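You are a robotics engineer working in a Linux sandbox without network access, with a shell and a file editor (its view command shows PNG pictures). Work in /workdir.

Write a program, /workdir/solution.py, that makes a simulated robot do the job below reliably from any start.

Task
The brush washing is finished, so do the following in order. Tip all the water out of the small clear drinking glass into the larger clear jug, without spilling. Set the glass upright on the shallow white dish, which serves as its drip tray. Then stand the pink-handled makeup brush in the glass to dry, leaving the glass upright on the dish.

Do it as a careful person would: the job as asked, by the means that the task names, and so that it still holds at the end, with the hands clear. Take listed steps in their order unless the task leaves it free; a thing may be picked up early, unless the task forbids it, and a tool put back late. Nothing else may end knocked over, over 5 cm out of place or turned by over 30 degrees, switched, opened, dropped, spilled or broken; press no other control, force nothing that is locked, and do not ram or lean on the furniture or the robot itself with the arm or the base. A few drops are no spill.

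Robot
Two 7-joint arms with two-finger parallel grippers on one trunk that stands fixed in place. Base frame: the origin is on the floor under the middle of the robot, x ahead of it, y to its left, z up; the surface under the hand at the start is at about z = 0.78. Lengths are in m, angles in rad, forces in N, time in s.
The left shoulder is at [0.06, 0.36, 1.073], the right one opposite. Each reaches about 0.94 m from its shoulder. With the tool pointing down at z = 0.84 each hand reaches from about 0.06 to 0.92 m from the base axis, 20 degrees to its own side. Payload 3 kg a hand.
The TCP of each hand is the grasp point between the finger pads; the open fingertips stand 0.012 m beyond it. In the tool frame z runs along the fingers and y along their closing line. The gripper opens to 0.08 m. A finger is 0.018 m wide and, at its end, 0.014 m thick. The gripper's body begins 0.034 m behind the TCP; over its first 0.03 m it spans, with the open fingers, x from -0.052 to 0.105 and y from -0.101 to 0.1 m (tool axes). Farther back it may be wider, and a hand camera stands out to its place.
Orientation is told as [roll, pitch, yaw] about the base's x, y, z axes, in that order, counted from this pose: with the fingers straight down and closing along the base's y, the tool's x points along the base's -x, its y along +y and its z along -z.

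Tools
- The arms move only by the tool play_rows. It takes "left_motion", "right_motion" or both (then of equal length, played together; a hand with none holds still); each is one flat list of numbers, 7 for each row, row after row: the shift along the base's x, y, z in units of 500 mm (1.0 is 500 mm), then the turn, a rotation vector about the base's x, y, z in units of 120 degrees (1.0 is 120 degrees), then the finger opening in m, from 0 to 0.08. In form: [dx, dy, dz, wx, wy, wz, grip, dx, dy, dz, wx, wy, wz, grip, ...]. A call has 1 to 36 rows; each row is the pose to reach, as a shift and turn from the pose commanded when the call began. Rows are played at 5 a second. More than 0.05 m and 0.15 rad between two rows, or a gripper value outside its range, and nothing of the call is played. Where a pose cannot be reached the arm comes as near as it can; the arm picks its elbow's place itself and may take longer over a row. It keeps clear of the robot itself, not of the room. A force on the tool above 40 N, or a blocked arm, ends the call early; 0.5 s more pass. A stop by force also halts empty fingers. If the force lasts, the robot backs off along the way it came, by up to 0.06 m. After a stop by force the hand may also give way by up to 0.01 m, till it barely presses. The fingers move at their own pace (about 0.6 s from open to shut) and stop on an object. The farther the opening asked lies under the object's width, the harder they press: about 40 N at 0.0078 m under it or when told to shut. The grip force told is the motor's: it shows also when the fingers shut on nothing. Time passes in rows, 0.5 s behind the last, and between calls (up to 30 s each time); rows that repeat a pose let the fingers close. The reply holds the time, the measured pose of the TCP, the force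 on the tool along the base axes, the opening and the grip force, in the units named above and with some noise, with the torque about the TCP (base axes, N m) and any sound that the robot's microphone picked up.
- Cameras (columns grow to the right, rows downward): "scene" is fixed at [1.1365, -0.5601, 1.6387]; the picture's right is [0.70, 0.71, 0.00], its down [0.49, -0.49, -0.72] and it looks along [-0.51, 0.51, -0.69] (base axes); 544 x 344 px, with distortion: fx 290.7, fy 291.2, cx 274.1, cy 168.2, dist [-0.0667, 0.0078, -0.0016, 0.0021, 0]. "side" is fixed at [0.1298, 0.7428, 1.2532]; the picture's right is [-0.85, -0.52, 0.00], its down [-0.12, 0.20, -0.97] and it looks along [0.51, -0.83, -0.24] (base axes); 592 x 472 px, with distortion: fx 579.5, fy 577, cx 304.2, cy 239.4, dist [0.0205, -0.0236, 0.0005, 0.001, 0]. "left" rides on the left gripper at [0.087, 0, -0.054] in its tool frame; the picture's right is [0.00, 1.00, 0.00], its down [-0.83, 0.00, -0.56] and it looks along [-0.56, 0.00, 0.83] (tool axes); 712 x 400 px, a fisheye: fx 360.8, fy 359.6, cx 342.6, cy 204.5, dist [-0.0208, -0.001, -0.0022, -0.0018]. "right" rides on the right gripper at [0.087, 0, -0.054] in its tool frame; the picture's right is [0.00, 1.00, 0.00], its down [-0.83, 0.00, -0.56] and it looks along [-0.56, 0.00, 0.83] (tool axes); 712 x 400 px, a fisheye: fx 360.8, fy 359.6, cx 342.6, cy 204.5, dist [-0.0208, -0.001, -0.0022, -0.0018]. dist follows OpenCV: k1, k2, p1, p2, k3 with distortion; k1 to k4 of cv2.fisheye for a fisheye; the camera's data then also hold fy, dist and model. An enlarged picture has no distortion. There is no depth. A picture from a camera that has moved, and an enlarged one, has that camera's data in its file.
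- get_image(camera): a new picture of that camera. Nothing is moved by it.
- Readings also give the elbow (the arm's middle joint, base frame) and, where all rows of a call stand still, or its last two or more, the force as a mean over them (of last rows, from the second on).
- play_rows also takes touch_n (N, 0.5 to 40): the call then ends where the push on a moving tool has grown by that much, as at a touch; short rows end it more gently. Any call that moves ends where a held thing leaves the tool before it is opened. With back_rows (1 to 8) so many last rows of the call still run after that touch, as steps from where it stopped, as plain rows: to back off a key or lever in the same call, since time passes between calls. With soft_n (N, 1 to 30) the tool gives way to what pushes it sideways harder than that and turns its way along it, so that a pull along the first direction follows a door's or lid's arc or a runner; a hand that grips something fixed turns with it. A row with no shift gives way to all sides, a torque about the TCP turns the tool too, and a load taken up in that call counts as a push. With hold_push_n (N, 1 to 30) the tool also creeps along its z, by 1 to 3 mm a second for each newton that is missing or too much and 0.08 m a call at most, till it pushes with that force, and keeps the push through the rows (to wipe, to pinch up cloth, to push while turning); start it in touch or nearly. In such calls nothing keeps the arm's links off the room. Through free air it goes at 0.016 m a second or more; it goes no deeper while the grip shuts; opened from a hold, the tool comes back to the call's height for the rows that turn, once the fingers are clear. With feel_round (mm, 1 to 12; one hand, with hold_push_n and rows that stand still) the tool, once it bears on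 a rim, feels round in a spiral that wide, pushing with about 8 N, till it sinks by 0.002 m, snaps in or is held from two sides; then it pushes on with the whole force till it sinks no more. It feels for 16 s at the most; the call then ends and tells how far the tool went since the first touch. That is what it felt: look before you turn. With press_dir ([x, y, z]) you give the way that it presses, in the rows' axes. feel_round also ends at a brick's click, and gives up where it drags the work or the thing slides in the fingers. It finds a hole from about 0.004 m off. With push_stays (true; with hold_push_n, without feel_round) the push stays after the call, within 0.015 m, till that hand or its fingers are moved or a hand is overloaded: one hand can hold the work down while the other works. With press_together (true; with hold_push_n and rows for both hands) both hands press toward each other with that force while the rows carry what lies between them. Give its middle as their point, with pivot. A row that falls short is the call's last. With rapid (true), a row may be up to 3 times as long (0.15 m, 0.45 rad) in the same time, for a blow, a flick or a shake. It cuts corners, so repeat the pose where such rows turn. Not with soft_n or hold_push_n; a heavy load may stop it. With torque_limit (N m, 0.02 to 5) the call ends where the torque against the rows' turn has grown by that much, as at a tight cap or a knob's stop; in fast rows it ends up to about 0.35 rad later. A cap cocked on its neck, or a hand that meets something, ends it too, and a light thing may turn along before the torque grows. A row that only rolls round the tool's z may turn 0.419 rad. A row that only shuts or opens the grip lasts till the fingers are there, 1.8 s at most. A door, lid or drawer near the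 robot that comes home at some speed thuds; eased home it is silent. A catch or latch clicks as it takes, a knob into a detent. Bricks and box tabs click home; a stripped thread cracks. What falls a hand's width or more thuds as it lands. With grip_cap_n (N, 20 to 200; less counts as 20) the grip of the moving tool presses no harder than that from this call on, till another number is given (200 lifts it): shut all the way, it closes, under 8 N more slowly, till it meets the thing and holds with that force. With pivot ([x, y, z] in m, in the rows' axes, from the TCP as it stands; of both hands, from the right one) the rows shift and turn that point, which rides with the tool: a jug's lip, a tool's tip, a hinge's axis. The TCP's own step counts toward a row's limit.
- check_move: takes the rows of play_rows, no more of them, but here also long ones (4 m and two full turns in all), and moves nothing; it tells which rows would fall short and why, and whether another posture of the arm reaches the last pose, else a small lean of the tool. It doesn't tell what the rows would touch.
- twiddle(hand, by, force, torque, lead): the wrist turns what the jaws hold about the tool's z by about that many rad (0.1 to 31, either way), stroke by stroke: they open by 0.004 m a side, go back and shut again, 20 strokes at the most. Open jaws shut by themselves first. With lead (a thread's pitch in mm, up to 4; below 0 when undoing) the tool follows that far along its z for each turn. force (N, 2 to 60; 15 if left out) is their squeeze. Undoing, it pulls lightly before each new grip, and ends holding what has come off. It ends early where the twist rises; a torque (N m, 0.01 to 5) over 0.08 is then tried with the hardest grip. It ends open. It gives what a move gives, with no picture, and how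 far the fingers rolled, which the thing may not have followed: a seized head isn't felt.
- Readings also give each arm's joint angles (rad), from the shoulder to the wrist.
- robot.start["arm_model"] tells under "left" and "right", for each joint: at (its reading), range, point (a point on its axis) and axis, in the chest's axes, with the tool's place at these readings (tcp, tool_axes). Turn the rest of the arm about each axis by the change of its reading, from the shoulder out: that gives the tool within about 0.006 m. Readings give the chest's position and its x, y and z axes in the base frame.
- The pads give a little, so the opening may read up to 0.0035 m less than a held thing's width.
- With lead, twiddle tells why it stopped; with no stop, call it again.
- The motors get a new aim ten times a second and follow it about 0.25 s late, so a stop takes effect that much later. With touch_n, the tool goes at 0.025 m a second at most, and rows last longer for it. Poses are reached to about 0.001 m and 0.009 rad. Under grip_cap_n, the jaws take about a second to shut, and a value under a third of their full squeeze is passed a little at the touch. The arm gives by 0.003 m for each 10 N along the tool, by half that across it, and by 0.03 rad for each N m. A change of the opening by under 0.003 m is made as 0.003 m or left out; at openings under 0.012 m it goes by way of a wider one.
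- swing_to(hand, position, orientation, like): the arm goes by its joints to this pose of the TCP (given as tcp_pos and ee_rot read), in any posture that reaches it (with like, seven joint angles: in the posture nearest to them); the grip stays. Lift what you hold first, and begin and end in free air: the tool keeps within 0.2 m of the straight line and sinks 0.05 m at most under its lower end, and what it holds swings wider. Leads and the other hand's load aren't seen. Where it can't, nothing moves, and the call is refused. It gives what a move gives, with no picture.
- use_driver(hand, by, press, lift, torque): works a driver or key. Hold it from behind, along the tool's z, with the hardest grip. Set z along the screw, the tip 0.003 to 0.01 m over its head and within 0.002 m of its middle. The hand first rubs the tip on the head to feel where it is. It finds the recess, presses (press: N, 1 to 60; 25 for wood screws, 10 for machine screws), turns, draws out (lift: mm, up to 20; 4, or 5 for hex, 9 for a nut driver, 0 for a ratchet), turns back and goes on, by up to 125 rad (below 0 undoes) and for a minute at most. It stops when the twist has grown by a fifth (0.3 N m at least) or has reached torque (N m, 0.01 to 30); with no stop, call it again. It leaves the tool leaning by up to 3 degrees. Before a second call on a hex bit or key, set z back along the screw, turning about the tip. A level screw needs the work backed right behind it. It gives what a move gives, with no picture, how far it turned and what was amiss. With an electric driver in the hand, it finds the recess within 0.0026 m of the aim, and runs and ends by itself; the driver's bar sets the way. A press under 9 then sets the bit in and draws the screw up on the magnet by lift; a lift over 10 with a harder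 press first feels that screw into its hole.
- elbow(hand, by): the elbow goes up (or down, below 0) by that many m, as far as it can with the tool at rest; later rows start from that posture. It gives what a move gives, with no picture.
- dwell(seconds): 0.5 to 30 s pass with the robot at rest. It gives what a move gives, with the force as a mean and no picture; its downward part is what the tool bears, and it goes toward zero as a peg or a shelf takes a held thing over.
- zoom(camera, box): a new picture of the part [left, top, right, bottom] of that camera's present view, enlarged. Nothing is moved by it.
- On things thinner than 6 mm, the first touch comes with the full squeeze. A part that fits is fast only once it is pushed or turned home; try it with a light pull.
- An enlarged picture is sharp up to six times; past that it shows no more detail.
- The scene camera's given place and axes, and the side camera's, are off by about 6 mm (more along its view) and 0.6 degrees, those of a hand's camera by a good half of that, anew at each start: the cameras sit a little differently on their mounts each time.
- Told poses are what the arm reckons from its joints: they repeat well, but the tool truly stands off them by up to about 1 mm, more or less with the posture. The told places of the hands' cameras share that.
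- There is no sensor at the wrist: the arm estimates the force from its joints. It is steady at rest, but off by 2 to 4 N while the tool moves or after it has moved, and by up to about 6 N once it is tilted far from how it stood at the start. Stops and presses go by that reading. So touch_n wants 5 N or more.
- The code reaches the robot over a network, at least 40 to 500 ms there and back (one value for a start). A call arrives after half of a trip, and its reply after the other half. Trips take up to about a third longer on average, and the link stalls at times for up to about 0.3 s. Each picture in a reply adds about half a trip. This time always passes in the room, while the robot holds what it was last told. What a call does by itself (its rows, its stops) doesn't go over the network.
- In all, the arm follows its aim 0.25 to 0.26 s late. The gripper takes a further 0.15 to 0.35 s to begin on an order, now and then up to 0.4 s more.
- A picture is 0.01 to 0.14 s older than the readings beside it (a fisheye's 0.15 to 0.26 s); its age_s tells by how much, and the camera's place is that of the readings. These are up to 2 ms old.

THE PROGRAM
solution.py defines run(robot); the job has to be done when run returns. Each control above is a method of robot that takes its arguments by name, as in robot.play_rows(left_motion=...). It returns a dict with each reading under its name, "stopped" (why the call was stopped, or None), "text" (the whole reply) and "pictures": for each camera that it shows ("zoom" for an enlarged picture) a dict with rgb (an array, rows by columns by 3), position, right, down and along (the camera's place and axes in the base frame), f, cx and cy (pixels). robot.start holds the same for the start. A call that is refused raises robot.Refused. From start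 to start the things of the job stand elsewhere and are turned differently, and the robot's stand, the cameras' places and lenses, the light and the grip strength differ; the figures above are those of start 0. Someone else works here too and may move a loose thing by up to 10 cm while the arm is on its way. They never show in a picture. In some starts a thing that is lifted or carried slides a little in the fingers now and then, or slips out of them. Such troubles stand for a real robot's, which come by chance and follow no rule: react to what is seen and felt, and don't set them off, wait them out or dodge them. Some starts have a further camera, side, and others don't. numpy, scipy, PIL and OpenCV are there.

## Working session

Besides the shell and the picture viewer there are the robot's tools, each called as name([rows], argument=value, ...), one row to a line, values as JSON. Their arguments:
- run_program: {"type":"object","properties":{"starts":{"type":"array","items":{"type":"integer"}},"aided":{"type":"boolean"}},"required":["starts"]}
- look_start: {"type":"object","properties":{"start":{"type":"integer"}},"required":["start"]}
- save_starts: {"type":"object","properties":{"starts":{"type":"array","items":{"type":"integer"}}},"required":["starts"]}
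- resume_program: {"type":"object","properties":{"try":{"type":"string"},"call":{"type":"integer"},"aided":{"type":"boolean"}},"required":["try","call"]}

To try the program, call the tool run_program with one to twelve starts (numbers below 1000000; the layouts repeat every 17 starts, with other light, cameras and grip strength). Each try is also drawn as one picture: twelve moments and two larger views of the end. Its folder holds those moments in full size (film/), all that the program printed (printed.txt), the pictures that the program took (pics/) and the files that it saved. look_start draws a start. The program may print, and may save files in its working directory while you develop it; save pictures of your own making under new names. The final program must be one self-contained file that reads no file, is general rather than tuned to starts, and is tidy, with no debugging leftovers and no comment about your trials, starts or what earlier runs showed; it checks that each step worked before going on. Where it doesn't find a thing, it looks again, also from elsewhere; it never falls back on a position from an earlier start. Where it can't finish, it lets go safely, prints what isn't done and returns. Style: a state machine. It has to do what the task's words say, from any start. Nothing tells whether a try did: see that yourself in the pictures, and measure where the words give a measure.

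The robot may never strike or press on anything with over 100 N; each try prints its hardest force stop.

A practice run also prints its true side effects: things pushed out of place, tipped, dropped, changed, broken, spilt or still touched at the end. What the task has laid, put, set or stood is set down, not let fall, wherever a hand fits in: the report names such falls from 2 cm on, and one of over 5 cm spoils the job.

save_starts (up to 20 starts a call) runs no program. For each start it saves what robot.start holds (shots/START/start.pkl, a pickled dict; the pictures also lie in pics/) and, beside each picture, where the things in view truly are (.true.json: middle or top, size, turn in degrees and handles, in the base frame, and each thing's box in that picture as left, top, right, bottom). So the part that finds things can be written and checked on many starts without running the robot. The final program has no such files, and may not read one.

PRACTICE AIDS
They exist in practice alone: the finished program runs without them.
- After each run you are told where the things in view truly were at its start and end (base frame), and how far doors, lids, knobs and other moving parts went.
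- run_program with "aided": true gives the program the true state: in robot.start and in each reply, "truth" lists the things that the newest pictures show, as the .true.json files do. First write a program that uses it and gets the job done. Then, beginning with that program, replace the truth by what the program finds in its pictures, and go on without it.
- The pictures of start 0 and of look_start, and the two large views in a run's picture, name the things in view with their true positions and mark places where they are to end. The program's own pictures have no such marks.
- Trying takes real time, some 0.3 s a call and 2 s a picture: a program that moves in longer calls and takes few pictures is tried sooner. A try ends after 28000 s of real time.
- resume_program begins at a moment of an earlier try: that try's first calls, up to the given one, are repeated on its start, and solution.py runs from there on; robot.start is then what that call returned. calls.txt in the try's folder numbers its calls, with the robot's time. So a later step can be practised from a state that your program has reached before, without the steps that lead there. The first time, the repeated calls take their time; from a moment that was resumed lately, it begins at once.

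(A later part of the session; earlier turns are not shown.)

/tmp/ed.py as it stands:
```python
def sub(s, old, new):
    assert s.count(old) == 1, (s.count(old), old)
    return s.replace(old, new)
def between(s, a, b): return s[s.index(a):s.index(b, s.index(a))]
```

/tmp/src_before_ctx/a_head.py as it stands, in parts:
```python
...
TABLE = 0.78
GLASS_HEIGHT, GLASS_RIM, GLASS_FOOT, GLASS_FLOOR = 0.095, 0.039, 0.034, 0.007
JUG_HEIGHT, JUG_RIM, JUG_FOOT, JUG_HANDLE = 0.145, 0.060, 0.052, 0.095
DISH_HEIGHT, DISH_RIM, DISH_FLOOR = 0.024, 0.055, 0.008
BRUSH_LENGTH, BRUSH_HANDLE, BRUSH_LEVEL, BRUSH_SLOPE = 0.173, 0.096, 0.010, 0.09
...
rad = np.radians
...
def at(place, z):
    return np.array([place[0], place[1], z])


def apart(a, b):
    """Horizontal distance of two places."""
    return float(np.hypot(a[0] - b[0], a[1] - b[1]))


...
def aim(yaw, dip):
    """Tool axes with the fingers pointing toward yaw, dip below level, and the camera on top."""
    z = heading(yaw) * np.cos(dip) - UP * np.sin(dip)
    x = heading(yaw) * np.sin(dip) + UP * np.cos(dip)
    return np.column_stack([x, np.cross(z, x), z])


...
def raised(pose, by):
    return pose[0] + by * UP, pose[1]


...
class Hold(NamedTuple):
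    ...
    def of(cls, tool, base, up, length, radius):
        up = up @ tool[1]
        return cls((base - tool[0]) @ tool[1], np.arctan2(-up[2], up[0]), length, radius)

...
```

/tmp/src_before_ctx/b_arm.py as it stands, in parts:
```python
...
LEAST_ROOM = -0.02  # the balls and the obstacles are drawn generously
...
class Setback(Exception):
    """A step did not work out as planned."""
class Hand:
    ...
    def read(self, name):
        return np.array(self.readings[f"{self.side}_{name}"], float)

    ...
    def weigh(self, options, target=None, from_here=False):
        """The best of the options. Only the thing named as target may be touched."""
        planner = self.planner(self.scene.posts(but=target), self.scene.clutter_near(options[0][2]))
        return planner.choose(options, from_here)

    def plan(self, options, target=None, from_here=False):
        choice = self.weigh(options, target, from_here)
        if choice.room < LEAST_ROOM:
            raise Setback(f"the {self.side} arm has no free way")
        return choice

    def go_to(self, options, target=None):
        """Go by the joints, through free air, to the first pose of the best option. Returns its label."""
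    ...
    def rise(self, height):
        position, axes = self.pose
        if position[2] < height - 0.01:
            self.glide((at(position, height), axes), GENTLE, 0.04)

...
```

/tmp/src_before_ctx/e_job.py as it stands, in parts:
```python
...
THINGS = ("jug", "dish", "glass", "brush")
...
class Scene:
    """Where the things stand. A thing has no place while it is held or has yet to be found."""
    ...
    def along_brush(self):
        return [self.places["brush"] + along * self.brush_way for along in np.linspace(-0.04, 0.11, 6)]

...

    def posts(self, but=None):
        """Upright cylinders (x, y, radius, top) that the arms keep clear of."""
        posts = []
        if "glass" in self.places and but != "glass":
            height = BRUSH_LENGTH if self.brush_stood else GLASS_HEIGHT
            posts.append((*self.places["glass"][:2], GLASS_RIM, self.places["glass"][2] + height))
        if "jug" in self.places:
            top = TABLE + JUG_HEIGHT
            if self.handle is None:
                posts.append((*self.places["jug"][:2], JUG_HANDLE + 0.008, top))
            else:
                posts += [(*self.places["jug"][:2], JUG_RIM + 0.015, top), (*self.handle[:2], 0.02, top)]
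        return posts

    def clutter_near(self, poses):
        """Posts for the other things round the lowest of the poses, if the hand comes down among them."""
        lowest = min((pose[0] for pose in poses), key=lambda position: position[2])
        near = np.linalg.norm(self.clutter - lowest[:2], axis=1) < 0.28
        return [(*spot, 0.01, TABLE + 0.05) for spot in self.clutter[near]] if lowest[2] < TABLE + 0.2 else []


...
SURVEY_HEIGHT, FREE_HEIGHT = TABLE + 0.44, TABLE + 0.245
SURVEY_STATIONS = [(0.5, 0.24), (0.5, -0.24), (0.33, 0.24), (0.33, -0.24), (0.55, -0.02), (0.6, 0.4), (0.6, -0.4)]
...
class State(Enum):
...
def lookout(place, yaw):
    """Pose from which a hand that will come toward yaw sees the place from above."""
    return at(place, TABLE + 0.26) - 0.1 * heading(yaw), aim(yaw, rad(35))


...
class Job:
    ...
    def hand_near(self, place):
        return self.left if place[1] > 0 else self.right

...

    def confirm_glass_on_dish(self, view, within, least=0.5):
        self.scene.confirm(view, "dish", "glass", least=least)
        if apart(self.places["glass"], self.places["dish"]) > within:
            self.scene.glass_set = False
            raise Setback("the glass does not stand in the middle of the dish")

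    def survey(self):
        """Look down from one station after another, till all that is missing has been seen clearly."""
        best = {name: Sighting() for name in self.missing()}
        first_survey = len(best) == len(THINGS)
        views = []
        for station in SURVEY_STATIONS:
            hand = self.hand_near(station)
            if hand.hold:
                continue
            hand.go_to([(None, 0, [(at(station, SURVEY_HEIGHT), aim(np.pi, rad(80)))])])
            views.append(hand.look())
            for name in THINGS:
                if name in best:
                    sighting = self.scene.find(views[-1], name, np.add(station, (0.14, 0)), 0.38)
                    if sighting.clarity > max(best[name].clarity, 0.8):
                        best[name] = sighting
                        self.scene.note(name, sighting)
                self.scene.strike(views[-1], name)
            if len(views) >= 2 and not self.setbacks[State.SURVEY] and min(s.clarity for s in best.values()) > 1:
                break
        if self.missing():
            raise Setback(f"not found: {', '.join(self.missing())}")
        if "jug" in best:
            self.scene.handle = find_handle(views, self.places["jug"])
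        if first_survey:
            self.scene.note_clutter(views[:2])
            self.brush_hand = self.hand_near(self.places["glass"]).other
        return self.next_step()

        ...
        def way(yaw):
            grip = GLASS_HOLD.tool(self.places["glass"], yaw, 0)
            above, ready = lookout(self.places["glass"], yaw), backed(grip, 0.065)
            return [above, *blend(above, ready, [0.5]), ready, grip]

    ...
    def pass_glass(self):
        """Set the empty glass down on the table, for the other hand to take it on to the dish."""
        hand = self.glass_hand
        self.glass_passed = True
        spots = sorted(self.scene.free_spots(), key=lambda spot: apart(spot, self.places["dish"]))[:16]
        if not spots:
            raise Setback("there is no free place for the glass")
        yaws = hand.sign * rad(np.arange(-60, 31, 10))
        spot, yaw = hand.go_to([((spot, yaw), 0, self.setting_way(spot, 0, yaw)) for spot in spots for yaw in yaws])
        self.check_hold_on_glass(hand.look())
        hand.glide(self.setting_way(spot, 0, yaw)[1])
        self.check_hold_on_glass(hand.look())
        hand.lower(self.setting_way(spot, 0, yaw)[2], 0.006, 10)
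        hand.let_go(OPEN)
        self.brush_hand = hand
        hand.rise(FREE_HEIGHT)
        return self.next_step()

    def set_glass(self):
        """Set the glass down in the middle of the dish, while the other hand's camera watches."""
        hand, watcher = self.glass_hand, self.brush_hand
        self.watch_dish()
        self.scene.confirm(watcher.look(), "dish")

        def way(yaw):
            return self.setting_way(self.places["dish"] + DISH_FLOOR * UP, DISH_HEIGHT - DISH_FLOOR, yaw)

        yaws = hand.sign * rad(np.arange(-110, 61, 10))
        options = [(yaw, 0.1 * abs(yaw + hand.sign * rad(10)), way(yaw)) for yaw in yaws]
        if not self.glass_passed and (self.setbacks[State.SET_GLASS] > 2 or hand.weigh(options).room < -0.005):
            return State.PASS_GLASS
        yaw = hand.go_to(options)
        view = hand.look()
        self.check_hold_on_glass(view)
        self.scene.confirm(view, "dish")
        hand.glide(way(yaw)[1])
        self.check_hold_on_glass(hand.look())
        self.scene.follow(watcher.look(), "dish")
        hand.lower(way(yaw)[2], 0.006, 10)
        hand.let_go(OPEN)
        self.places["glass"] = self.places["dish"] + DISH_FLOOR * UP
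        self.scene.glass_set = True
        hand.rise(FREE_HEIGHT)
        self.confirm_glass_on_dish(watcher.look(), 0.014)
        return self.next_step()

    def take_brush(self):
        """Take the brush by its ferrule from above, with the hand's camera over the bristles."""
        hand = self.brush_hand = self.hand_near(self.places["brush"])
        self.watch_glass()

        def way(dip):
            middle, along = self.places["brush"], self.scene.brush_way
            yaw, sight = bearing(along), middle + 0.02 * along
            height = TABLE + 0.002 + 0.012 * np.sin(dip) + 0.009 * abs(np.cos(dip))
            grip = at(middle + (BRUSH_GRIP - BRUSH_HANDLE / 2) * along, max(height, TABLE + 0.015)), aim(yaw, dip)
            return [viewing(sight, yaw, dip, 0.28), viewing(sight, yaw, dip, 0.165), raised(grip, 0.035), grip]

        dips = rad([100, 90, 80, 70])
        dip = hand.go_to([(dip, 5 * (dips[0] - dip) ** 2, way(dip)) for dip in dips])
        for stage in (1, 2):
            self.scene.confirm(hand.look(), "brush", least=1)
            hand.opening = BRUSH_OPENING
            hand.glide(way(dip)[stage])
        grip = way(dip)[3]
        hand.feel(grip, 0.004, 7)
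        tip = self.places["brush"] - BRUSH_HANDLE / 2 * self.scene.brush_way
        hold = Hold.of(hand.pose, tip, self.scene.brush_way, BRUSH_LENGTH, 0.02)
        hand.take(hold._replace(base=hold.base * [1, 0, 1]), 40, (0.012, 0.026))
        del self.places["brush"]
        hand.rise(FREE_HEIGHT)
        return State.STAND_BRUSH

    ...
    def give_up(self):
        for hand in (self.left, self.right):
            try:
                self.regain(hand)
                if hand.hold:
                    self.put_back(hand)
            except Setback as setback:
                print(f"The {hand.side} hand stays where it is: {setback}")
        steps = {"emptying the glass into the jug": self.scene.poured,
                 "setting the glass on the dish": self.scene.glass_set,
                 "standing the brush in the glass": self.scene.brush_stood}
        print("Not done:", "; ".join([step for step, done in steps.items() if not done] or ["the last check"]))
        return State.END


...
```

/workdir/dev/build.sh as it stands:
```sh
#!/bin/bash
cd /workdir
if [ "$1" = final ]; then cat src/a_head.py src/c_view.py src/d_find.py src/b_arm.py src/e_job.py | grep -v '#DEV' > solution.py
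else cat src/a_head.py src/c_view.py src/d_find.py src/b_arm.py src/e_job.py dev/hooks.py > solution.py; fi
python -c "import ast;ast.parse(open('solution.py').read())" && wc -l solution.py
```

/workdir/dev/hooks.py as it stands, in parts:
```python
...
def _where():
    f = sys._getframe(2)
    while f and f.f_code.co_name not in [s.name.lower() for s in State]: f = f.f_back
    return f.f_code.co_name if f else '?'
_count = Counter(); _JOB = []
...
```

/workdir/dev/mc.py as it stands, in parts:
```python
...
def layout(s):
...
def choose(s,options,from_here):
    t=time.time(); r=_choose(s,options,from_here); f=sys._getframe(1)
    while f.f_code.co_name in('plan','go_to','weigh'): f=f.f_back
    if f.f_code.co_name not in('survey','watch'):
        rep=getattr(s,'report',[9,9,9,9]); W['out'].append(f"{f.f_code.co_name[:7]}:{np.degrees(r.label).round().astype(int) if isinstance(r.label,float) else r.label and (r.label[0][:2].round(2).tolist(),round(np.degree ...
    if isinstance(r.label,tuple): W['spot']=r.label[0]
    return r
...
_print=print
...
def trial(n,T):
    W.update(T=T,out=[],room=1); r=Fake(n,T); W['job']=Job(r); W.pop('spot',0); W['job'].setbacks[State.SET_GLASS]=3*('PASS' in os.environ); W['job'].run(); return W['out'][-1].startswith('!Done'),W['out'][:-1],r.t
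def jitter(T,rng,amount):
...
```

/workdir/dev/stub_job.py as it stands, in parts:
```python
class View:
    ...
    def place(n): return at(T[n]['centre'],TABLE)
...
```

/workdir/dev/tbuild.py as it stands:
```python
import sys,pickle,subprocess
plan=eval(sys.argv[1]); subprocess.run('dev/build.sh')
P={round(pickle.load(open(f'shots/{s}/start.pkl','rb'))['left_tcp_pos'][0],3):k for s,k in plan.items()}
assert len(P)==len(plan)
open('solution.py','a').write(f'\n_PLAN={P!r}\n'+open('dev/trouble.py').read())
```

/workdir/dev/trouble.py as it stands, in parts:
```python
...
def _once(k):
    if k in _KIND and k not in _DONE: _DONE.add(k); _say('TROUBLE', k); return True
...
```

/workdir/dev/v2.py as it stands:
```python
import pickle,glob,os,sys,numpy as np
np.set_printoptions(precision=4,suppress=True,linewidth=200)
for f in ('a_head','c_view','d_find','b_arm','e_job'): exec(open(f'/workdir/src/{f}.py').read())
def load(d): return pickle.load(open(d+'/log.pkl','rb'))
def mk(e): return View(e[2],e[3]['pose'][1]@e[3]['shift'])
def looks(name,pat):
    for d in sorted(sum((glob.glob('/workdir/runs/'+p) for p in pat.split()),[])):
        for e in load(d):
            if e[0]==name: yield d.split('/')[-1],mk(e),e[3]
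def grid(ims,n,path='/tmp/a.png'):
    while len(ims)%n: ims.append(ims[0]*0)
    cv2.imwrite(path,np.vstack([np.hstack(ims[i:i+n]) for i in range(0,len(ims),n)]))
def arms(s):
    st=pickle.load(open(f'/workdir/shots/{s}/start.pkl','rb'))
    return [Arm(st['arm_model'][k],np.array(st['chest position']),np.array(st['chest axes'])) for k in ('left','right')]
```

```bash
cd /workdir; cp -r src /tmp/src_before_ctx; cat runs/025_start9/printed.txt; cat runs/025_start2/printed.txt; cat dev/stats.py
```

```text
TAKE_GLASS: the right arm has no free way
TAKE_GLASS: the right arm has no free way
TAKE_GLASS: the right arm has no free way
TAKE_GLASS: the right arm has no free way
TAKE_GLASS: the right arm has no free way
Not done: setting the glass on the dish; standing the brush in the glass
TAKE_GLASS: the glass is not between the fingers
TAKE_GLASS: the glass is not between the fingers
TAKE_GLASS: the glass is not between the fingers
TAKE_GLASS: the glass is not between the fingers
SET_GLASS: the dish is not to be seen
SURVEY: not found: dish
SURVEY: not found: dish
SURVEY: not found: dish
SURVEY: not found: dish
Done: the water is in the jug, the glass on the dish and the brush in the glass.
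import sys,glob,re,collections,numpy as np
S=collections.OrderedDict(); 
for d in sorted(sum((glob.glob('/workdir/runs/'+p) for p in sys.argv[1:]),[])):
    look=''; s=d.split('start')[1]
    for l in open(d+'/dbg.txt'):
        w=l.split()
        if not w: continue
        if w[0]=='LOOK': look=w[1]
        elif w[0]=='find' and not look.startswith('survey'):
            if w[1]=='jug' and not look.startswith('pour'): key=('other','jug','far' if float(re.search(r' d ([\d.]+)',l)[1])>20 else 'near')
            else: key=(look,w[1],w[2])
            e=re.search(r'err \[(.*)\]',l); S.setdefault(key,[]).append((float(w[3]),float(re.search(r' d ([\d.]+)',l)[1]),np.hypot(*map(float,e[1].split())) if e else -1,s))
        elif w[0]=='water_tint': S.setdefault((look,'tint',''),[]).append((float(w[1]),0,0,s))
        elif w[0]=='held':
            if w[1]=='None': print('held None',s,look); continue
            v=[list(map(float,x.split())) for x in re.findall(r'\[(.*?)\]',l)]; t=re.search(r'tilt (\S+) true (\S+)',l)
            S.setdefault((look,'held',''),[]).append((abs(float(t[1]))-float(t[2]) if t else v[2][0],np.linalg.norm(v[1] if t else v[0]),np.linalg.norm(v[3]) if t else -1,s))
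        elif w[0]=='feel': S.setdefault((look,'feel',''),[]).append((float(w[2])*1e3,0,0,s))
for k,v in S.items():
    a=np.array([x[:3] for x in v]); i=a[:,0].argmin(); j=a[:,1].argmax()
    print(f"{' '.join(k):30} n{len(v):3} val {a[i,0]:.2f}({v[i][3]}) / {a[:,0].mean():.2f} / {a[:,0].max():.2f}  d {a[:,1].mean():.1f}/{a[j,1]:.1f}({v[j][3]})  err {a[:,2].mean():.1f}/{a[:,2].max():.1f}")
```

View /workdir/start0/pics/000_scene.png

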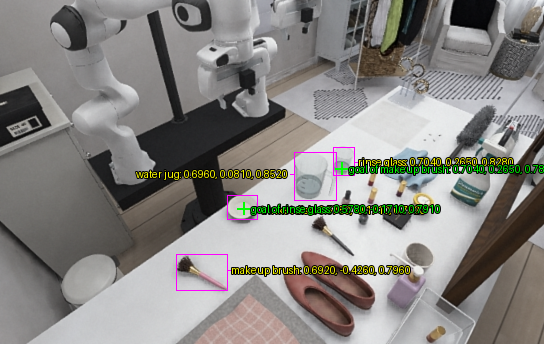

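```bash
cd /workdir; export OMP_NUM_THREADS=1 OPENBLAS_NUM_THREADS=1; cat > /tmp/lay.py <<'E'
import sys; sys.argv=['x']; __name__='x'
exec(open('/workdir/dev/mc.py').read())
for n in range(17):
    T=layout(n); _print(n,{k:np.round(T[k][:2],2).tolist() for k in THINGS},np.degrees([T['jyaw'],T['byaw']]).round(), 'd(glass,dish) %.2f d(glass,brush) %.2f'%(apart(T['glass'],T['dish']),apart(T['glass'],T['brush'])))
E
python /tmp/lay.py; ls runs/023_start102
```

```text
0 {'jug': [0.68, 0.08], 'dish': [0.58, -0.17], 'glass': [0.7, 0.26], 'brush': [0.73, -0.41]} [  10. -162.] d(glass,dish) 0.45 d(glass,brush) 0.68
1 {'jug': [0.71, 0.05], 'dish': [0.63, -0.16], 'glass': [0.73, 0.44], 'brush': [0.79, -0.27]} [18. 63.] d(glass,dish) 0.61 d(glass,brush) 0.71
2 {'jug': [0.66, 0.09], 'dish': [0.59, -0.18], 'glass': [0.56, 0.36], 'brush': [0.75, -0.35]} [-46.  89.] d(glass,dish) 0.54 d(glass,brush) 0.73
3 {'jug': [0.64, 0.09], 'dish': [0.59, -0.11], 'glass': [0.65, 0.28], 'brush': [0.58, -0.37]} [137.  16.] d(glass,dish) 0.40 d(glass,brush) 0.65
4 {'jug': [0.58, 0.09], 'dish': [0.6, -0.2], 'glass': [0.72, 0.46], 'brush': [0.59, -0.4]} [-25. -91.] d(glass,dish) 0.67 d(glass,brush) 0.88
5 {'jug': [0.64, 0.09], 'dish': [0.6, -0.14], 'glass': [0.76, 0.38], 'brush': [0.69, -0.28]} [-128.  179.] d(glass,dish) 0.54 d(glass,brush) 0.66
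6 {'jug': [0.71, 0.01], 'dish': [0.63, -0.18], 'glass': [0.68, 0.25], 'brush': [0.63, -0.31]} [146. -83.] d(glass,dish) 0.43 d(glass,brush) 0.57
7 {'jug': [0.66, -0.0], 'dish': [0.66, -0.25], 'glass': [0.56, 0.32], 'brush': [0.67, -0.54]} [-27. -25.] d(glass,dish) 0.58 d(glass,brush) 0.87
8 {'jug': [0.6, 0.0], 'dish': [0.72, -0.24], 'glass': [0.65, 0.29], 'brush': [0.62, -0.37]} [ 91. -59.] d(glass,dish) 0.53 d(glass,brush) 0.67
9 {'jug': [0.37, 0.13], 'dish': [0.35, -0.26], 'glass': [0.52, 0.46], 'brush': [0.31, -0.39]} [-177.  -80.] d(glass,dish) 0.74 d(glass,brush) 0.87
10 {'jug': [0.64, 0.12], 'dish': [0.61, -0.08], 'glass': [0.68, 0.3], 'brush': [0.55, -0.24]} [-89. -69.] d(glass,dish) 0.38 d(glass,brush) 0.55
11 {'jug': [0.66, 0.06], 'dish': [0.61, -0.18], 'glass': [0.76, 0.24], 'brush': [0.68, -0.4]} [176.  80.] d(glass,dish) 0.44 d(glass,brush) 0.65
12 {'jug': [0.71, 0.09], 'dish': [0.74, -0.12], 'glass': [0.66, 0.29], 'brush': [0.74, -0.36]} [-179.   82.] d(glass,dish) 0.41 d(glass,brush) 0.65
13 {'jug': [0.61, 0.08], 'dish': [0.65, -0.11], 'glass': [0.74, 0.26], 'brush': [0.7, -0.28]} [-154.    5.] d(glass,dish) 0.39 d(glass,brush) 0.54
14 {'jug': [0.75, 0.03], 'dish': [0.63, -0.14], 'glass': [0.74, 0.32], 'brush': [0.77, -0.3]} [-166.   30.] d(glass,dish) 0.47 d(glass,brush) 0.62
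15 {'jug': [0.56, 0.14], 'dish': [0.57, -0.04], 'glass': [0.62, 0.34], 'brush': [0.57, -0.39]} [41.  6.] d(glass,dish) 0.38 d(glass,brush) 0.72
16 {'jug': [0.72, 0.03], 'dish': [0.65, -0.18], 'glass': [0.74, 0.45], 'brush': [0.67, -0.49]} [66. 75.] d(glass,dish) 0.63 d(glass,brush) 0.93
calls.txt
dbg.txt
film
film.png
log.pkl
pics
printed.txt
solution.py
```

```bash
cd /workdir; cat > /tmp/e1.py <<'E'
import sys; sys.path.insert(0,'/tmp')
from ed import *
s=open('src/e_job.py').read()
s=sub(s,between(s,'    def posts(self, but=None):','    def clutter_near'),'''    def posts(self, but=None):
        """Upright cylinders (x, y, radius, top) that the arms keep clear of."""
        places = {name: place for name, place in self.places.items() if name != but}
        posts = []
        if "glass" in places:
            height = BRUSH_LENGTH if self.brush_stood else GLASS_HEIGHT
            posts.append((*places["glass"][:2], GLASS_RIM, places["glass"][2] + height))
        if "jug" in places:
            top = TABLE + JUG_HEIGHT
            if self.handle is None:
                posts.append((*places["jug"][:2], JUG_HANDLE + 0.008, top))
            else:
                posts += [(*places["jug"][:2], JUG_RIM + 0.015, top), (*self.handle[:2], 0.02, top)]
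        if "dish" in places:
            posts.append((*places["dish"][:2], DISH_RIM, TABLE + DISH_HEIGHT))
        if "brush" in places:
            posts += [(*place[:2], 0.02, place[2] + 0.015) for place in self.along_brush()]
        return posts

''')
s=sub(s,'''    def confirm_glass_on_dish(''','''    def step_aside(self, hand):
        """Take the hand out of the other one's way and view."""
        hand.go_to([(None, 0, [raised(lookout((x, 0.42 * hand.sign), 0.0), 0.1)]) for x in (0.6, 0.65, 0.7)])

    def confirm_glass_on_dish(''')
s=sub(s,'''        views = []
        for station in SURVEY_STATIONS:
            hand = self.hand_near(station)
            if hand.hold:
                continue
            hand.go_to([(None, 0, [(at(station, SURVEY_HEIGHT), aim(np.pi, rad(80)))])])
''','''        for hand in (self.left, self.right):
            if hand.hold and self.scene.poured:
                self.step_aside(hand)
        views = []
        for station in SURVEY_STATIONS:
            hand = self.hand_near(station)
            options = [(None, 0, [(at(station, SURVEY_HEIGHT), aim(np.pi, rad(80)))])]
            if hand.hold or hand.weigh(options).room < 0:
                continue
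            hand.go_to(options)
''')
s=sub(s,'''not self.setbacks[State.SURVEY] and min(''','''not self.setbacks and min(''')
s=sub(s,'''        """Look down from one station after another, till all that is missing has been seen clearly."""''',
'''        """Look down from one station after another: till all is seen clearly, or from all after a setback."""''')
s=sub(s,'''        self.brush_hand = hand
        hand.rise(FREE_HEIGHT)
''','''        self.places["glass"], self.brush_hand = spot, hand
        hand.rise(FREE_HEIGHT)
        self.step_aside(hand)
''')
s=sub(s,'''        if not self.glass_passed and (self.setbacks[State.SET_GLASS] > 2 or hand.weigh(options).room < -0.005):
            return State.PASS_GLASS
        yaw = hand.go_to(options)
''','''        cramped = self.setbacks[State.SET_GLASS] > 2 or hand.weigh(options, "dish").room < -0.005
        if cramped and not self.glass_passed:
            return State.PASS_GLASS
        yaw = hand.go_to(options, "dish")
''')
s=sub(s,'''way(dip)) for dip in dips])''','''way(dip)) for dip in dips], "brush")''')
open('src/e_job.py','w').write(s)
s=open('src/b_arm.py').read()
s=sub(s,'''        if choice.room < LEAST_ROOM:
            raise Setback(''','''        if choice.room < LEAST_ROOM:
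            self.scene.places.pop(target, None)  # it may have been mistaken, so it is looked for anew
            raise Setback(''')
open('src/b_arm.py','w').write(s)
s=open('dev/mc.py').read()
s=s.replace("not in('survey','watch')","not in('survey','watch','step_aside')")
open('dev/mc.py','w').write(s)
E
python /tmp/e1.py; export OMP_NUM_THREADS=1 OPENBLAS_NUM_THREADS=1; (timeout 520 python dev/mc.py 0 0 "range(17)" > /tmp/mc_a.txt 2>&1 &) ; PASS=1 timeout 520 python dev/mc.py 0 0 "range(17)" > /tmp/mc_b.txt 2>&1; sleep 3; cat /tmp/mc_a.txt; echo; cut -c1-420 /tmp/mc_b.txt
```

```text
0 True t105 take_gl:-40 c0.5 r70 s0.39 3.5s | pour:-105 c0.1 r70 s0.43 0.1s | set_gla:-10 c0.4 r49 s0.75 0.3s | take_br:100 c0.1 r122 s0.77 0.3s | stand_b:0 c0.3 r67 s0.34 0.5s
1 True t109 take_gl:-40 c0.5 r70 s0.41 2.4s | pour:-105 c0.1 r70 s0.41 0.1s | set_gla:-10 c0.5 r49 s0.69 0.3s | take_br:90 c3.8 r-1 s0.03 0.3s | stand_b:49 c0.5 r67 s0.54 0.3s
2 True t107 take_gl:-50 c0.6 r70 s0.31 2.8s | pour:-115 c0.1 r70 s0.35 0.1s | set_gla:-10 c0.5 r49 s0.76 0.3s | take_br:90 c2.2 r2 s0.36 0.3s | stand_b:59 c0.4 r67 s0.49 0.3s
3 True t105 take_gl:-40 c0.5 r69 s0.35 3.6s | pour:-105 c0.1 r70 s0.45 0.1s | set_gla:-10 c0.4 r39 s0.62 0.4s | take_br:100 c0.2 r94 s0.36 0.3s | stand_b:5 c0.4 r53 s0.37 0.5s
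4 True t107 take_gl:-40 c0.5 r70 s0.36 3.4s | pour:-130 c0.2 r70 s0.37 0.1s | set_gla:-10 c0.5 r49 s0.79 0.3s | take_br:100 c0.1 r160 s0.81 0.3s | stand_b:-3 c0.3 r60 s0.35 0.4s
5 True t107 take_gl:-30 c0.5 r70 s0.35 3.1s | pour:-120 c0.2 r70 s0.35 0.1s | set_gla:-10 c1.1 r23 s0.67 0.4s | take_br:90 c1.9 r3 s0.85 0.3s | stand_b:62 c0.3 r67 s0.57 0.4s
6 True t105 take_gl:-40 c0.6 r70 s0.38 2.2s | pour:-105 c0.2 r70 s0.39 0.1s | set_gla:-10 c0.5 r45 s0.72 0.4s | take_br:100 c0.1 r107 s0.92 0.3s | stand_b:-2 c0.3 r57 s0.38 0.5s
7 True t108 take_gl:-50 c0.6 r70 s0.35 2.9s | pour:-105 c0.1 r70 s0.37 0.2s | set_gla:-10 c0.8 r49 s0.58 0.4s | take_br:90 c0.4 r156 s0.63 0.3s | stand_b:41 c0.5 r67 s0.56 0.4s
8 True t107 take_gl:-40 c0.5 r70 s0.35 3.6s | pour:-130 c0.2 r70 s0.37 0.2s | set_gla:0 c2.1 r21 s0.23 0.4s | set_gla:0 c2.1 r21 s0.23 0.5s | take_br:100 c0.1 r50 s1.03 0.4s | stand_b:-10 c0.3 r47 s0.45 0.7s
9 True t107 take_gl:-40 c0.4 r70 s0.34 3.6s | pour:-110 c0.1 r70 s0.35 0.2s | set_gla:-40 c0.9 r29 s0.40 0.3s | take_br:100 c1.5 r30 s0.03 0.2s | stand_b:99 c0.9 r70 s0.22 0.3s
10 True t107 take_gl:-40 c0.5 r56 s0.39 4.2s | pour:-100 c0.1 r70 s0.36 0.2s | set_gla:-10 c1.0 r25 s0.53 0.5s | take_br:100 c0.1 r55 s0.72 0.3s | stand_b:47 c0.4 r62 s0.39 0.6s
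11 True t111 take_gl:-40 c0.5 r43 s0.35 4.8s | pour:-105 c0.1 r70 s0.35 0.2s | set_gla:-10 c0.5 r49 s0.74 0.5s | take_br:100 c0.4 r47 s0.37 0.4s | stand_b:38 c0.4 r80 s0.37 0.6s
12 True t109 take_gl:-40 c0.5 r70 s0.45 3.9s | pour:-100 c0.1 r70 s0.39 0.2s | set_gla:0 c1.4 r23 s0.67 0.5s | take_br:90 c0.6 r37 s0.35 0.4s | stand_b:59 c0.3 r67 s0.88 0.6s
13 True t108 take_gl:-40 c0.5 r59 s0.41 4.2s | pour:-125 c0.2 r70 s0.34 0.2s | set_gla:0 c2.0 r4 s0.80 0.5s | take_br:80 c1.7 r17 s0.56 0.4s | stand_b:53 c0.5 r56 s0.50 0.4s
14 True t107 take_gl:-40 c0.6 r62 s0.41 1.6s | pour:-100 c0.2 r62 s0.30 0.1s | set_gla:-10 c0.5 r48 s0.55 0.4s | take_br:80 c2.5 r14 s0.36 0.3s | stand_b:-9 c0.5 r50 s0.50 0.3s
15 True t111 take_gl:-40 c0.5 r70 s0.34 3.8s | pour:-135 c0.2 r70 s0.42 0.2s | set_gla:0 c1.5 r13 s0.72 0.4s | take_br:100 c0.2 r116 s0.38 0.3s | stand_b:62 c0.5 r75 s0.63 0.5s
16 True t109 take_gl:-40 c0.5 r70 s0.41 2.3s | pour:-105 c0.2 r70 s0.41 0.2s | set_gla:-10 c0.6 r49 s0.72 0.4s | take_br:90 c0.4 r57 s0.35 0.3s | stand_b:47 c0.3 r67 s0.56 0.4s
bad 0 of 17

0 True t147 take_gl:-40 c0.5 r70 s0.39 3.5s | pour:-105 c0.1 r70 s0.43 0.1s | pass_gl:([0.58, -0.03], -10) c0.7 r35 s0.46 2.9s | take_gl:-10 c0.8 r35 s0.63 2.4s | set_gla:-20 c0.2 r50 s0.43 0.4s | take_br:100 c0.2 r122 s0.77 0.3s | stand_b:0 c0.3 r72 s0.34 0.5s
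1 True t111 take_gl:-40 c0.5 r70 s0.41 2.6s | pour:-105 c0.1 r70 s0.41 0.1s | !PASS_GLASS: there is no free place for the gla | set_gla:-10 c0.5 r49 s0.69 0.4s | take_br:90 c3.8 r-1 s0.03 0.3s | stand_b:49 c0.5 r67 s0.54 0.3s
2 True t143 take_gl:-50 c0.6 r70 s0.31 3.0s | pour:-115 c0.1 r70 s0.35 0.1s | pass_gl:([0.59, -0.05], -10) c0.9 r27 s0.45 1.1s | take_gl:-10 c1.1 r27 s0.62 2.0s | set_gla:-20 c0.2 r52 s0.44 0.4s | take_br:100 c2.3 r2 s0.33 0.3s | stand_b:39 c0.4 r80 s0.35 0.3s
3 True t107 take_gl:-40 c0.5 r69 s0.35 3.2s | pour:-105 c0.1 r70 s0.45 0.1s | !PASS_GLASS: there is no free place for the gla | set_gla:-10 c0.4 r39 s0.62 0.4s | take_br:100 c0.2 r94 s0.36 0.3s | stand_b:5 c0.4 r53 s0.37 0.4s
4 True t147 take_gl:-40 c0.5 r70 s0.36 3.2s | pour:-130 c0.2 r70 s0.37 0.1s | pass_gl:([0.58, -0.06], 10) c1.3 r16 s0.90 0.3s | take_gl:10 c1.6 r16 s0.26 2.0s | set_gla:-30 c0.2 r64 s0.55 0.4s | take_br:100 c0.3 r160 s0.81 0.3s | stand_b:-3 c0.3 r80 s0.35 0.4s
5 True t108 take_gl:-30 c0.5 r70 s0.35 3.9s | pour:-120 c0.2 r70 s0.35 0.2s | !PASS_GLASS: there is no free place for the gla | set_gla:-10 c1.1 r23 s0.67 0.4s | take_br:90 c1.9 r3 s0.85 0.4s | stand_b:62 c0.3 r67 s0.57 0.4s
6 True t107 take_gl:-40 c0.6 r70 s0.38 2.4s | pour:-105 c0.2 r70 s0.39 0.2s | !PASS_GLASS: there is no free place for the gla | set_gla:-10 c0.5 r45 s0.72 0.4s | take_br:100 c0.1 r107 s0.92 0.3s | stand_b:-2 c0.3 r57 s0.38 0.5s
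7 True t110 take_gl:-50 c0.6 r70 s0.35 2.7s | pour:-105 c0.1 r70 s0.37 0.2s | pass_gl:None c9.0 r9000 s9.00 0.2s | !PASS_GLASS: the left arm has no free way | set_gla:-10 c0.8 r49 s0.58 0.4s | take_br:90 c0.4 r156 s0.63 0.3s | stand_b:41 c0.5 r67 s0.56 0.5s
8 True t149 take_gl:-40 c0.5 r70 s0.35 4.1s | pour:-130 c0.2 r70 s0.37 0.2s | pass_gl:([0.6, -0.19], 10) c0.9 r34 s0.66 0.9s | take_gl:0 c1.3 r32 s0.19 2.8s | set_gla:70 c0.9 r29 s0.96 0.7s | take_br:100 c0.3 r50 s1.03 0.4s | stand_b:-10 c0.3 r47 s0.45 0.8s
9 True t144 take_gl:-40 c0.4 r70 s0.34 3.5s | pour:-110 c0.1 r70 s0.35 0.2s | pass_gl:([0.35, -0.07], 0) c0.3 r47 s0.53 2.7s | take_gl:-20 c1.8 r16 s0.36 1.9s | set_gla:-60 c0.6 r33 s0.28 0.3s | take_br:100 c1.2 r42 s0.05 0.2s | stand_b:99 c0.9 r70 s0.24 0.3s
10 True t109 take_gl:-40 c0.5 r56 s0.39 4.2s | pour:-100 c0.1 r70 s0.36 0.2s | !PASS_GLASS: there is no free place for the gla | set_gla:-10 c1.0 r25 s0.53 0.5s | take_br:100 c0.1 r55 s0.72 0.3s | stand_b:47 c0.4 r62 s0.39 0.6s
11 True t113 take_gl:-40 c0.5 r43 s0.35 5.1s | pour:-105 c0.1 r70 s0.35 0.2s | !PASS_GLASS: there is no free place for the gla | set_gla:-10 c0.5 r49 s0.74 0.5s | take_br:100 c0.4 r47 s0.37 0.3s | stand_b:38 c0.4 r80 s0.37 0.5s
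12 True t111 take_gl:-40 c0.5 r70 s0.45 3.5s | pour:-100 c0.1 r70 s0.39 0.2s | !PASS_GLASS: there is no free place for the gla | set_gla:0 c1.4 r23 s0.67 0.5s | take_br:90 c0.6 r37 s0.35 0.4s | stand_b:59 c0.3 r67 s0.88 0.5s
13 True t110 take_gl:-40 c0.5 r59 s0.41 3.9s | pour:-125 c0.2 r70 s0.34 0.2s | !PASS_GLASS: there is no free place for the gla | set_gla:0 c2.0 r4 s0.80 0.4s | take_br:80 c1.7 r17 s0.56 0.4s | stand_b:53 c0.5 r56 s0.50 0.4s
14 True t143 take_gl:-40 c0.6 r62 s0.41 1.7s | pour:-100 c0.2 r62 s0.30 0.2s | pass_gl:([0.77, -0.12], 0) c4.4 r-16 s0.56 0.4s | take_gl:50 c1.8 r7 s0.50 2.7s | set_gla:50 c0.2 r96 s0.46 0.4s | take_br:80 c2.7 r14 s0.36 0.3s | stand_b:-9 c0.5 r50 s0.50 0.4s
15 True t145 take_gl:-40 c0.5 r70 s0.34 3.8s | pour:-135 c0.2 r70 s0.42 0.2s | pass_gl:([0.56, -0.19], -60) c3.5 r-7 s0.03 0.7s | take_gl:40 c0.8 r33 s0.25 2.2s | set_gla:60 c0.2 r84 s0.46 0.4s | take_br:100 c0.4 r116 s0.38 0.3s | stand_b:62 c0.5 r75 s0.63 0.5s
16 True t111 take_gl:-40 c0.5 r70 s0.41 2.2s | pour:-105 c0.2 r70 s0.41 0.2s | !PASS_GLASS: there is no free place for the gla | set_gla:-10 c0.6 r49 s0.72 0.4s | take_br:90 c0.4 r57 s0.35 0.3s | stand_b:47 c0.3 r67 s0.56 0.4s
bad 0 of 17
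```

```bash
cd /workdir; export OMP_NUM_THREADS=1 OPENBLAS_NUM_THREADS=1; cp -r src /tmp/src_new; cp /tmp/src_before_ctx/*.py src/; timeout 400 python dev/mc.py 0 0 "range(17)" > /tmp/mc_old.txt 2>&1; cp /tmp/src_new/*.py src/; paste -d'\n' <(sed -E 's/ [0-9.]+s( \||$)/\1/g' /tmp/mc_old.txt) <(sed -E 's/ [0-9.]+s( \||$)/\1/g' /tmp/mc_a.txt) | uniq -u; grep -c step_aside src/e_job.py
```

```text
0 True t95 take_gl:-40 c0.4 r70 s0.39 | pour:-105 c0.1 r70 s0.43 | set_gla:-10 c0.4 r49 s0.75 | set_gla:-10 c0.4 r49 s0.75 | take_br:100 c0.1 r122 s0.77 | stand_b:0 c0.3 r67 s0.34
0 True t105 take_gl:-40 c0.5 r70 s0.39 | pour:-105 c0.1 r70 s0.43 | set_gla:-10 c0.4 r49 s0.75 | take_br:100 c0.1 r122 s0.77 | stand_b:0 c0.3 r67 s0.34
1 True t99 take_gl:-40 c0.5 r70 s0.41 | pour:-105 c0.1 r70 s0.41 | set_gla:-10 c0.5 r49 s0.69 | take_br:90 c3.8 r-1 s0.03 | stand_b:49 c0.5 r124 s0.54
1 True t109 take_gl:-40 c0.5 r70 s0.41 | pour:-105 c0.1 r70 s0.41 | set_gla:-10 c0.5 r49 s0.69 | take_br:90 c3.8 r-1 s0.03 | stand_b:49 c0.5 r67 s0.54
2 True t97 take_gl:-50 c0.5 r70 s0.31 | pour:-115 c0.1 r70 s0.35 | set_gla:-10 c0.5 r49 s0.76 | take_br:90 c2.2 r2 s0.36 | stand_b:59 c0.4 r165 s0.49
2 True t107 take_gl:-50 c0.6 r70 s0.31 | pour:-115 c0.1 r70 s0.35 | set_gla:-10 c0.5 r49 s0.76 | take_br:90 c2.2 r2 s0.36 | stand_b:59 c0.4 r67 s0.49
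3 True t97 take_gl:-40 c0.5 r69 s0.35 | pour:-105 c0.1 r70 s0.45 | set_gla:-10 c0.4 r39 s0.62 | take_br:100 c0.2 r96 s0.36 | stand_b:5 c0.4 r53 s0.37
3 True t105 take_gl:-40 c0.5 r69 s0.35 | pour:-105 c0.1 r70 s0.45 | set_gla:-10 c0.4 r39 s0.62 | take_br:100 c0.2 r94 s0.36 | stand_b:5 c0.4 r53 s0.37
4 True t95 take_gl:-40 c0.5 r70 s0.36 | pour:-130 c0.2 r70 s0.37 | set_gla:-10 c0.5 r49 s0.79 | take_br:100 c0.1 r160 s0.81 | stand_b:-3 c0.3 r60 s0.35
4 True t107 take_gl:-40 c0.5 r70 s0.36 | pour:-130 c0.2 r70 s0.37 | set_gla:-10 c0.5 r49 s0.79 | take_br:100 c0.1 r160 s0.81 | stand_b:-3 c0.3 r60 s0.35
5 True t99 take_gl:-30 c0.5 r70 s0.35 | pour:-120 c0.2 r70 s0.35 | set_gla:-10 c1.1 r23 s0.67 | take_br:90 c1.9 r3 s0.85 | stand_b:62 c0.3 r99 s0.57
5 True t107 take_gl:-30 c0.5 r70 s0.35 | pour:-120 c0.2 r70 s0.35 | set_gla:-10 c1.1 r23 s0.67 | take_br:90 c1.9 r3 s0.85 | stand_b:62 c0.3 r67 s0.57
6 True t95 take_gl:-40 c0.5 r70 s0.38 | pour:-105 c0.2 r70 s0.39 | set_gla:-10 c0.5 r49 s0.72 | set_gla:-10 c0.5 r49 s0.72 | take_br:100 c0.1 r107 s0.92 | stand_b:-2 c0.3 r57 s0.38
6 True t105 take_gl:-40 c0.6 r70 s0.38 | pour:-105 c0.2 r70 s0.39 | set_gla:-10 c0.5 r45 s0.72 | take_br:100 c0.1 r107 s0.92 | stand_b:-2 c0.3 r57 s0.38
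7 True t98 take_gl:-50 c0.5 r70 s0.35 | pour:-105 c0.1 r70 s0.37 | set_gla:-10 c0.8 r63 s0.58 | take_br:90 c0.5 r156 s0.63 | stand_b:41 c0.5 r123 s0.56
7 True t108 take_gl:-50 c0.6 r70 s0.35 | pour:-105 c0.1 r70 s0.37 | set_gla:-10 c0.8 r49 s0.58 | take_br:90 c0.4 r156 s0.63 | stand_b:41 c0.5 r67 s0.56
8 True t97 take_gl:-40 c0.5 r70 s0.35 | pour:-130 c0.2 r70 s0.37 | set_gla:0 c2.1 r21 s0.23 | take_br:100 c0.1 r50 s1.03 | stand_b:-10 c0.3 r47 s0.45
8 True t107 take_gl:-40 c0.5 r70 s0.35 | pour:-130 c0.2 r70 s0.37 | set_gla:0 c2.1 r21 s0.23 | set_gla:0 c2.1 r21 s0.23 | take_br:100 c0.1 r50 s1.03 | stand_b:-10 c0.3 r47 s0.45
9 True t97 take_gl:-40 c0.4 r70 s0.34 | pour:-110 c0.1 r70 s0.35 | set_gla:-40 c0.9 r29 s0.40 | take_br:100 c1.5 r30 s0.03 | stand_b:99 c0.9 r70 s0.22
9 True t107 take_gl:-40 c0.4 r70 s0.34 | pour:-110 c0.1 r70 s0.35 | set_gla:-40 c0.9 r29 s0.40 | take_br:100 c1.5 r30 s0.03 | stand_b:99 c0.9 r70 s0.22
10 True t99 take_gl:-40 c0.5 r56 s0.39 | pour:-100 c0.1 r70 s0.36 | set_gla:-10 c1.0 r25 s0.53 | take_br:100 c0.1 r55 s0.72 | stand_b:47 c0.4 r62 s0.39
10 True t107 take_gl:-40 c0.5 r56 s0.39 | pour:-100 c0.1 r70 s0.36 | set_gla:-10 c1.0 r25 s0.53 | take_br:100 c0.1 r55 s0.72 | stand_b:47 c0.4 r62 s0.39
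11 True t101 take_gl:-40 c0.5 r43 s0.35 | pour:-105 c0.1 r70 s0.35 | set_gla:-10 c0.5 r49 s0.74 | take_br:100 c0.4 r50 s0.37 | stand_b:38 c0.4 r125 s0.37
11 True t111 take_gl:-40 c0.5 r43 s0.35 | pour:-105 c0.1 r70 s0.35 | set_gla:-10 c0.5 r49 s0.74 | take_br:100 c0.4 r47 s0.37 | stand_b:38 c0.4 r80 s0.37
12 True t101 take_gl:-40 c0.4 r70 s0.45 | pour:-100 c0.1 r70 s0.39 | set_gla:0 c1.4 r23 s0.67 | set_gla:0 c1.4 r23 s0.67 | take_br:90 c0.6 r37 s0.35 | stand_b:59 c0.3 r98 s0.88
12 True t109 take_gl:-40 c0.5 r70 s0.45 | pour:-100 c0.1 r70 s0.39 | set_gla:0 c1.4 r23 s0.67 | take_br:90 c0.6 r37 s0.35 | stand_b:59 c0.3 r67 s0.88
13 True t100 take_gl:-40 c0.5 r59 s0.41 | pour:-125 c0.2 r70 s0.34 | set_gla:0 c2.0 r4 s0.80 | take_br:80 c1.7 r17 s0.55 | stand_b:53 c0.5 r87 s0.50
13 True t108 take_gl:-40 c0.5 r59 s0.41 | pour:-125 c0.2 r70 s0.34 | set_gla:0 c2.0 r4 s0.80 | take_br:80 c1.7 r17 s0.56 | stand_b:53 c0.5 r56 s0.50
14 True t99 take_gl:-40 c0.6 r62 s0.41 | pour:-100 c0.2 r62 s0.30 | set_gla:-10 c0.5 r48 s0.55 | take_br:80 c2.5 r14 s0.36 | stand_b:-9 c0.5 r50 s0.50
14 True t107 take_gl:-40 c0.6 r62 s0.41 | pour:-100 c0.2 r62 s0.30 | set_gla:-10 c0.5 r48 s0.55 | take_br:80 c2.5 r14 s0.36 | stand_b:-9 c0.5 r50 s0.50
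15 True t103 take_gl:-40 c0.4 r70 s0.34 | pour:-135 c0.2 r70 s0.42 | set_gla:0 c1.5 r13 s0.72 | take_br:100 c0.2 r116 s0.38 | stand_b:62 c0.5 r75 s0.63
15 True t111 take_gl:-40 c0.5 r70 s0.34 | pour:-135 c0.2 r70 s0.42 | set_gla:0 c1.5 r13 s0.72 | take_br:100 c0.2 r116 s0.38 | stand_b:62 c0.5 r75 s0.63
16 True t99 take_gl:-40 c0.5 r70 s0.41 | pour:-105 c0.2 r70 s0.41 | set_gla:-10 c0.6 r49 s0.72 | take_br:90 c0.4 r57 s0.35 | stand_b:47 c0.3 r125 s0.56
16 True t109 take_gl:-40 c0.5 r70 s0.41 | pour:-105 c0.2 r70 s0.41 | set_gla:-10 c0.6 r49 s0.72 | take_br:90 c0.4 r57 s0.35 | stand_b:47 c0.3 r67 s0.56
3
```

```bash
cd /workdir; python - <<'E'
import sys; sys.path.insert(0,'/tmp')
from ed import *
s=open('dev/mc.py').read()
s=sub(s,"W['job'].setbacks[State.SET_GLASS]=3*('PASS' in os.environ)","W['job'].setbacks.update([State.SET_GLASS]*3*('PASS' in os.environ))")
open('dev/mc.py','w').write(s)
open('dev/trouble.py','a').write('''
_confirm = Scene.confirm
def _lost(sc, view, *names, **k):
    st = _where(); _count['c', st] += 1
    if st == 'set_glass' and _count['c', st] == 2 and _once('lostdish'): del sc.places['dish']; raise Setback('test: dish lost')
    if st == 'stand_brush' and _count['c', st] == 3 and _once('lostglass'): del sc.places['glass']; raise Setback('test: glass lost')
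    _confirm(sc, view, *names, **k)
Scene.confirm = _lost
''')
E
ls shots; python dev/tbuild.py "{2:'pass', 9:'pass', 5:'lostdish lostglass', 12:'lostdish lostglass'}"
```

```text
0
1
10
1009
11
12
13
14
15
16
17
18
19
2
20
21
22
23
24
25
26
27
28
29
3
30
31
32
33
4
43
5
50026
6
7
8
9
1403 solution.py
```

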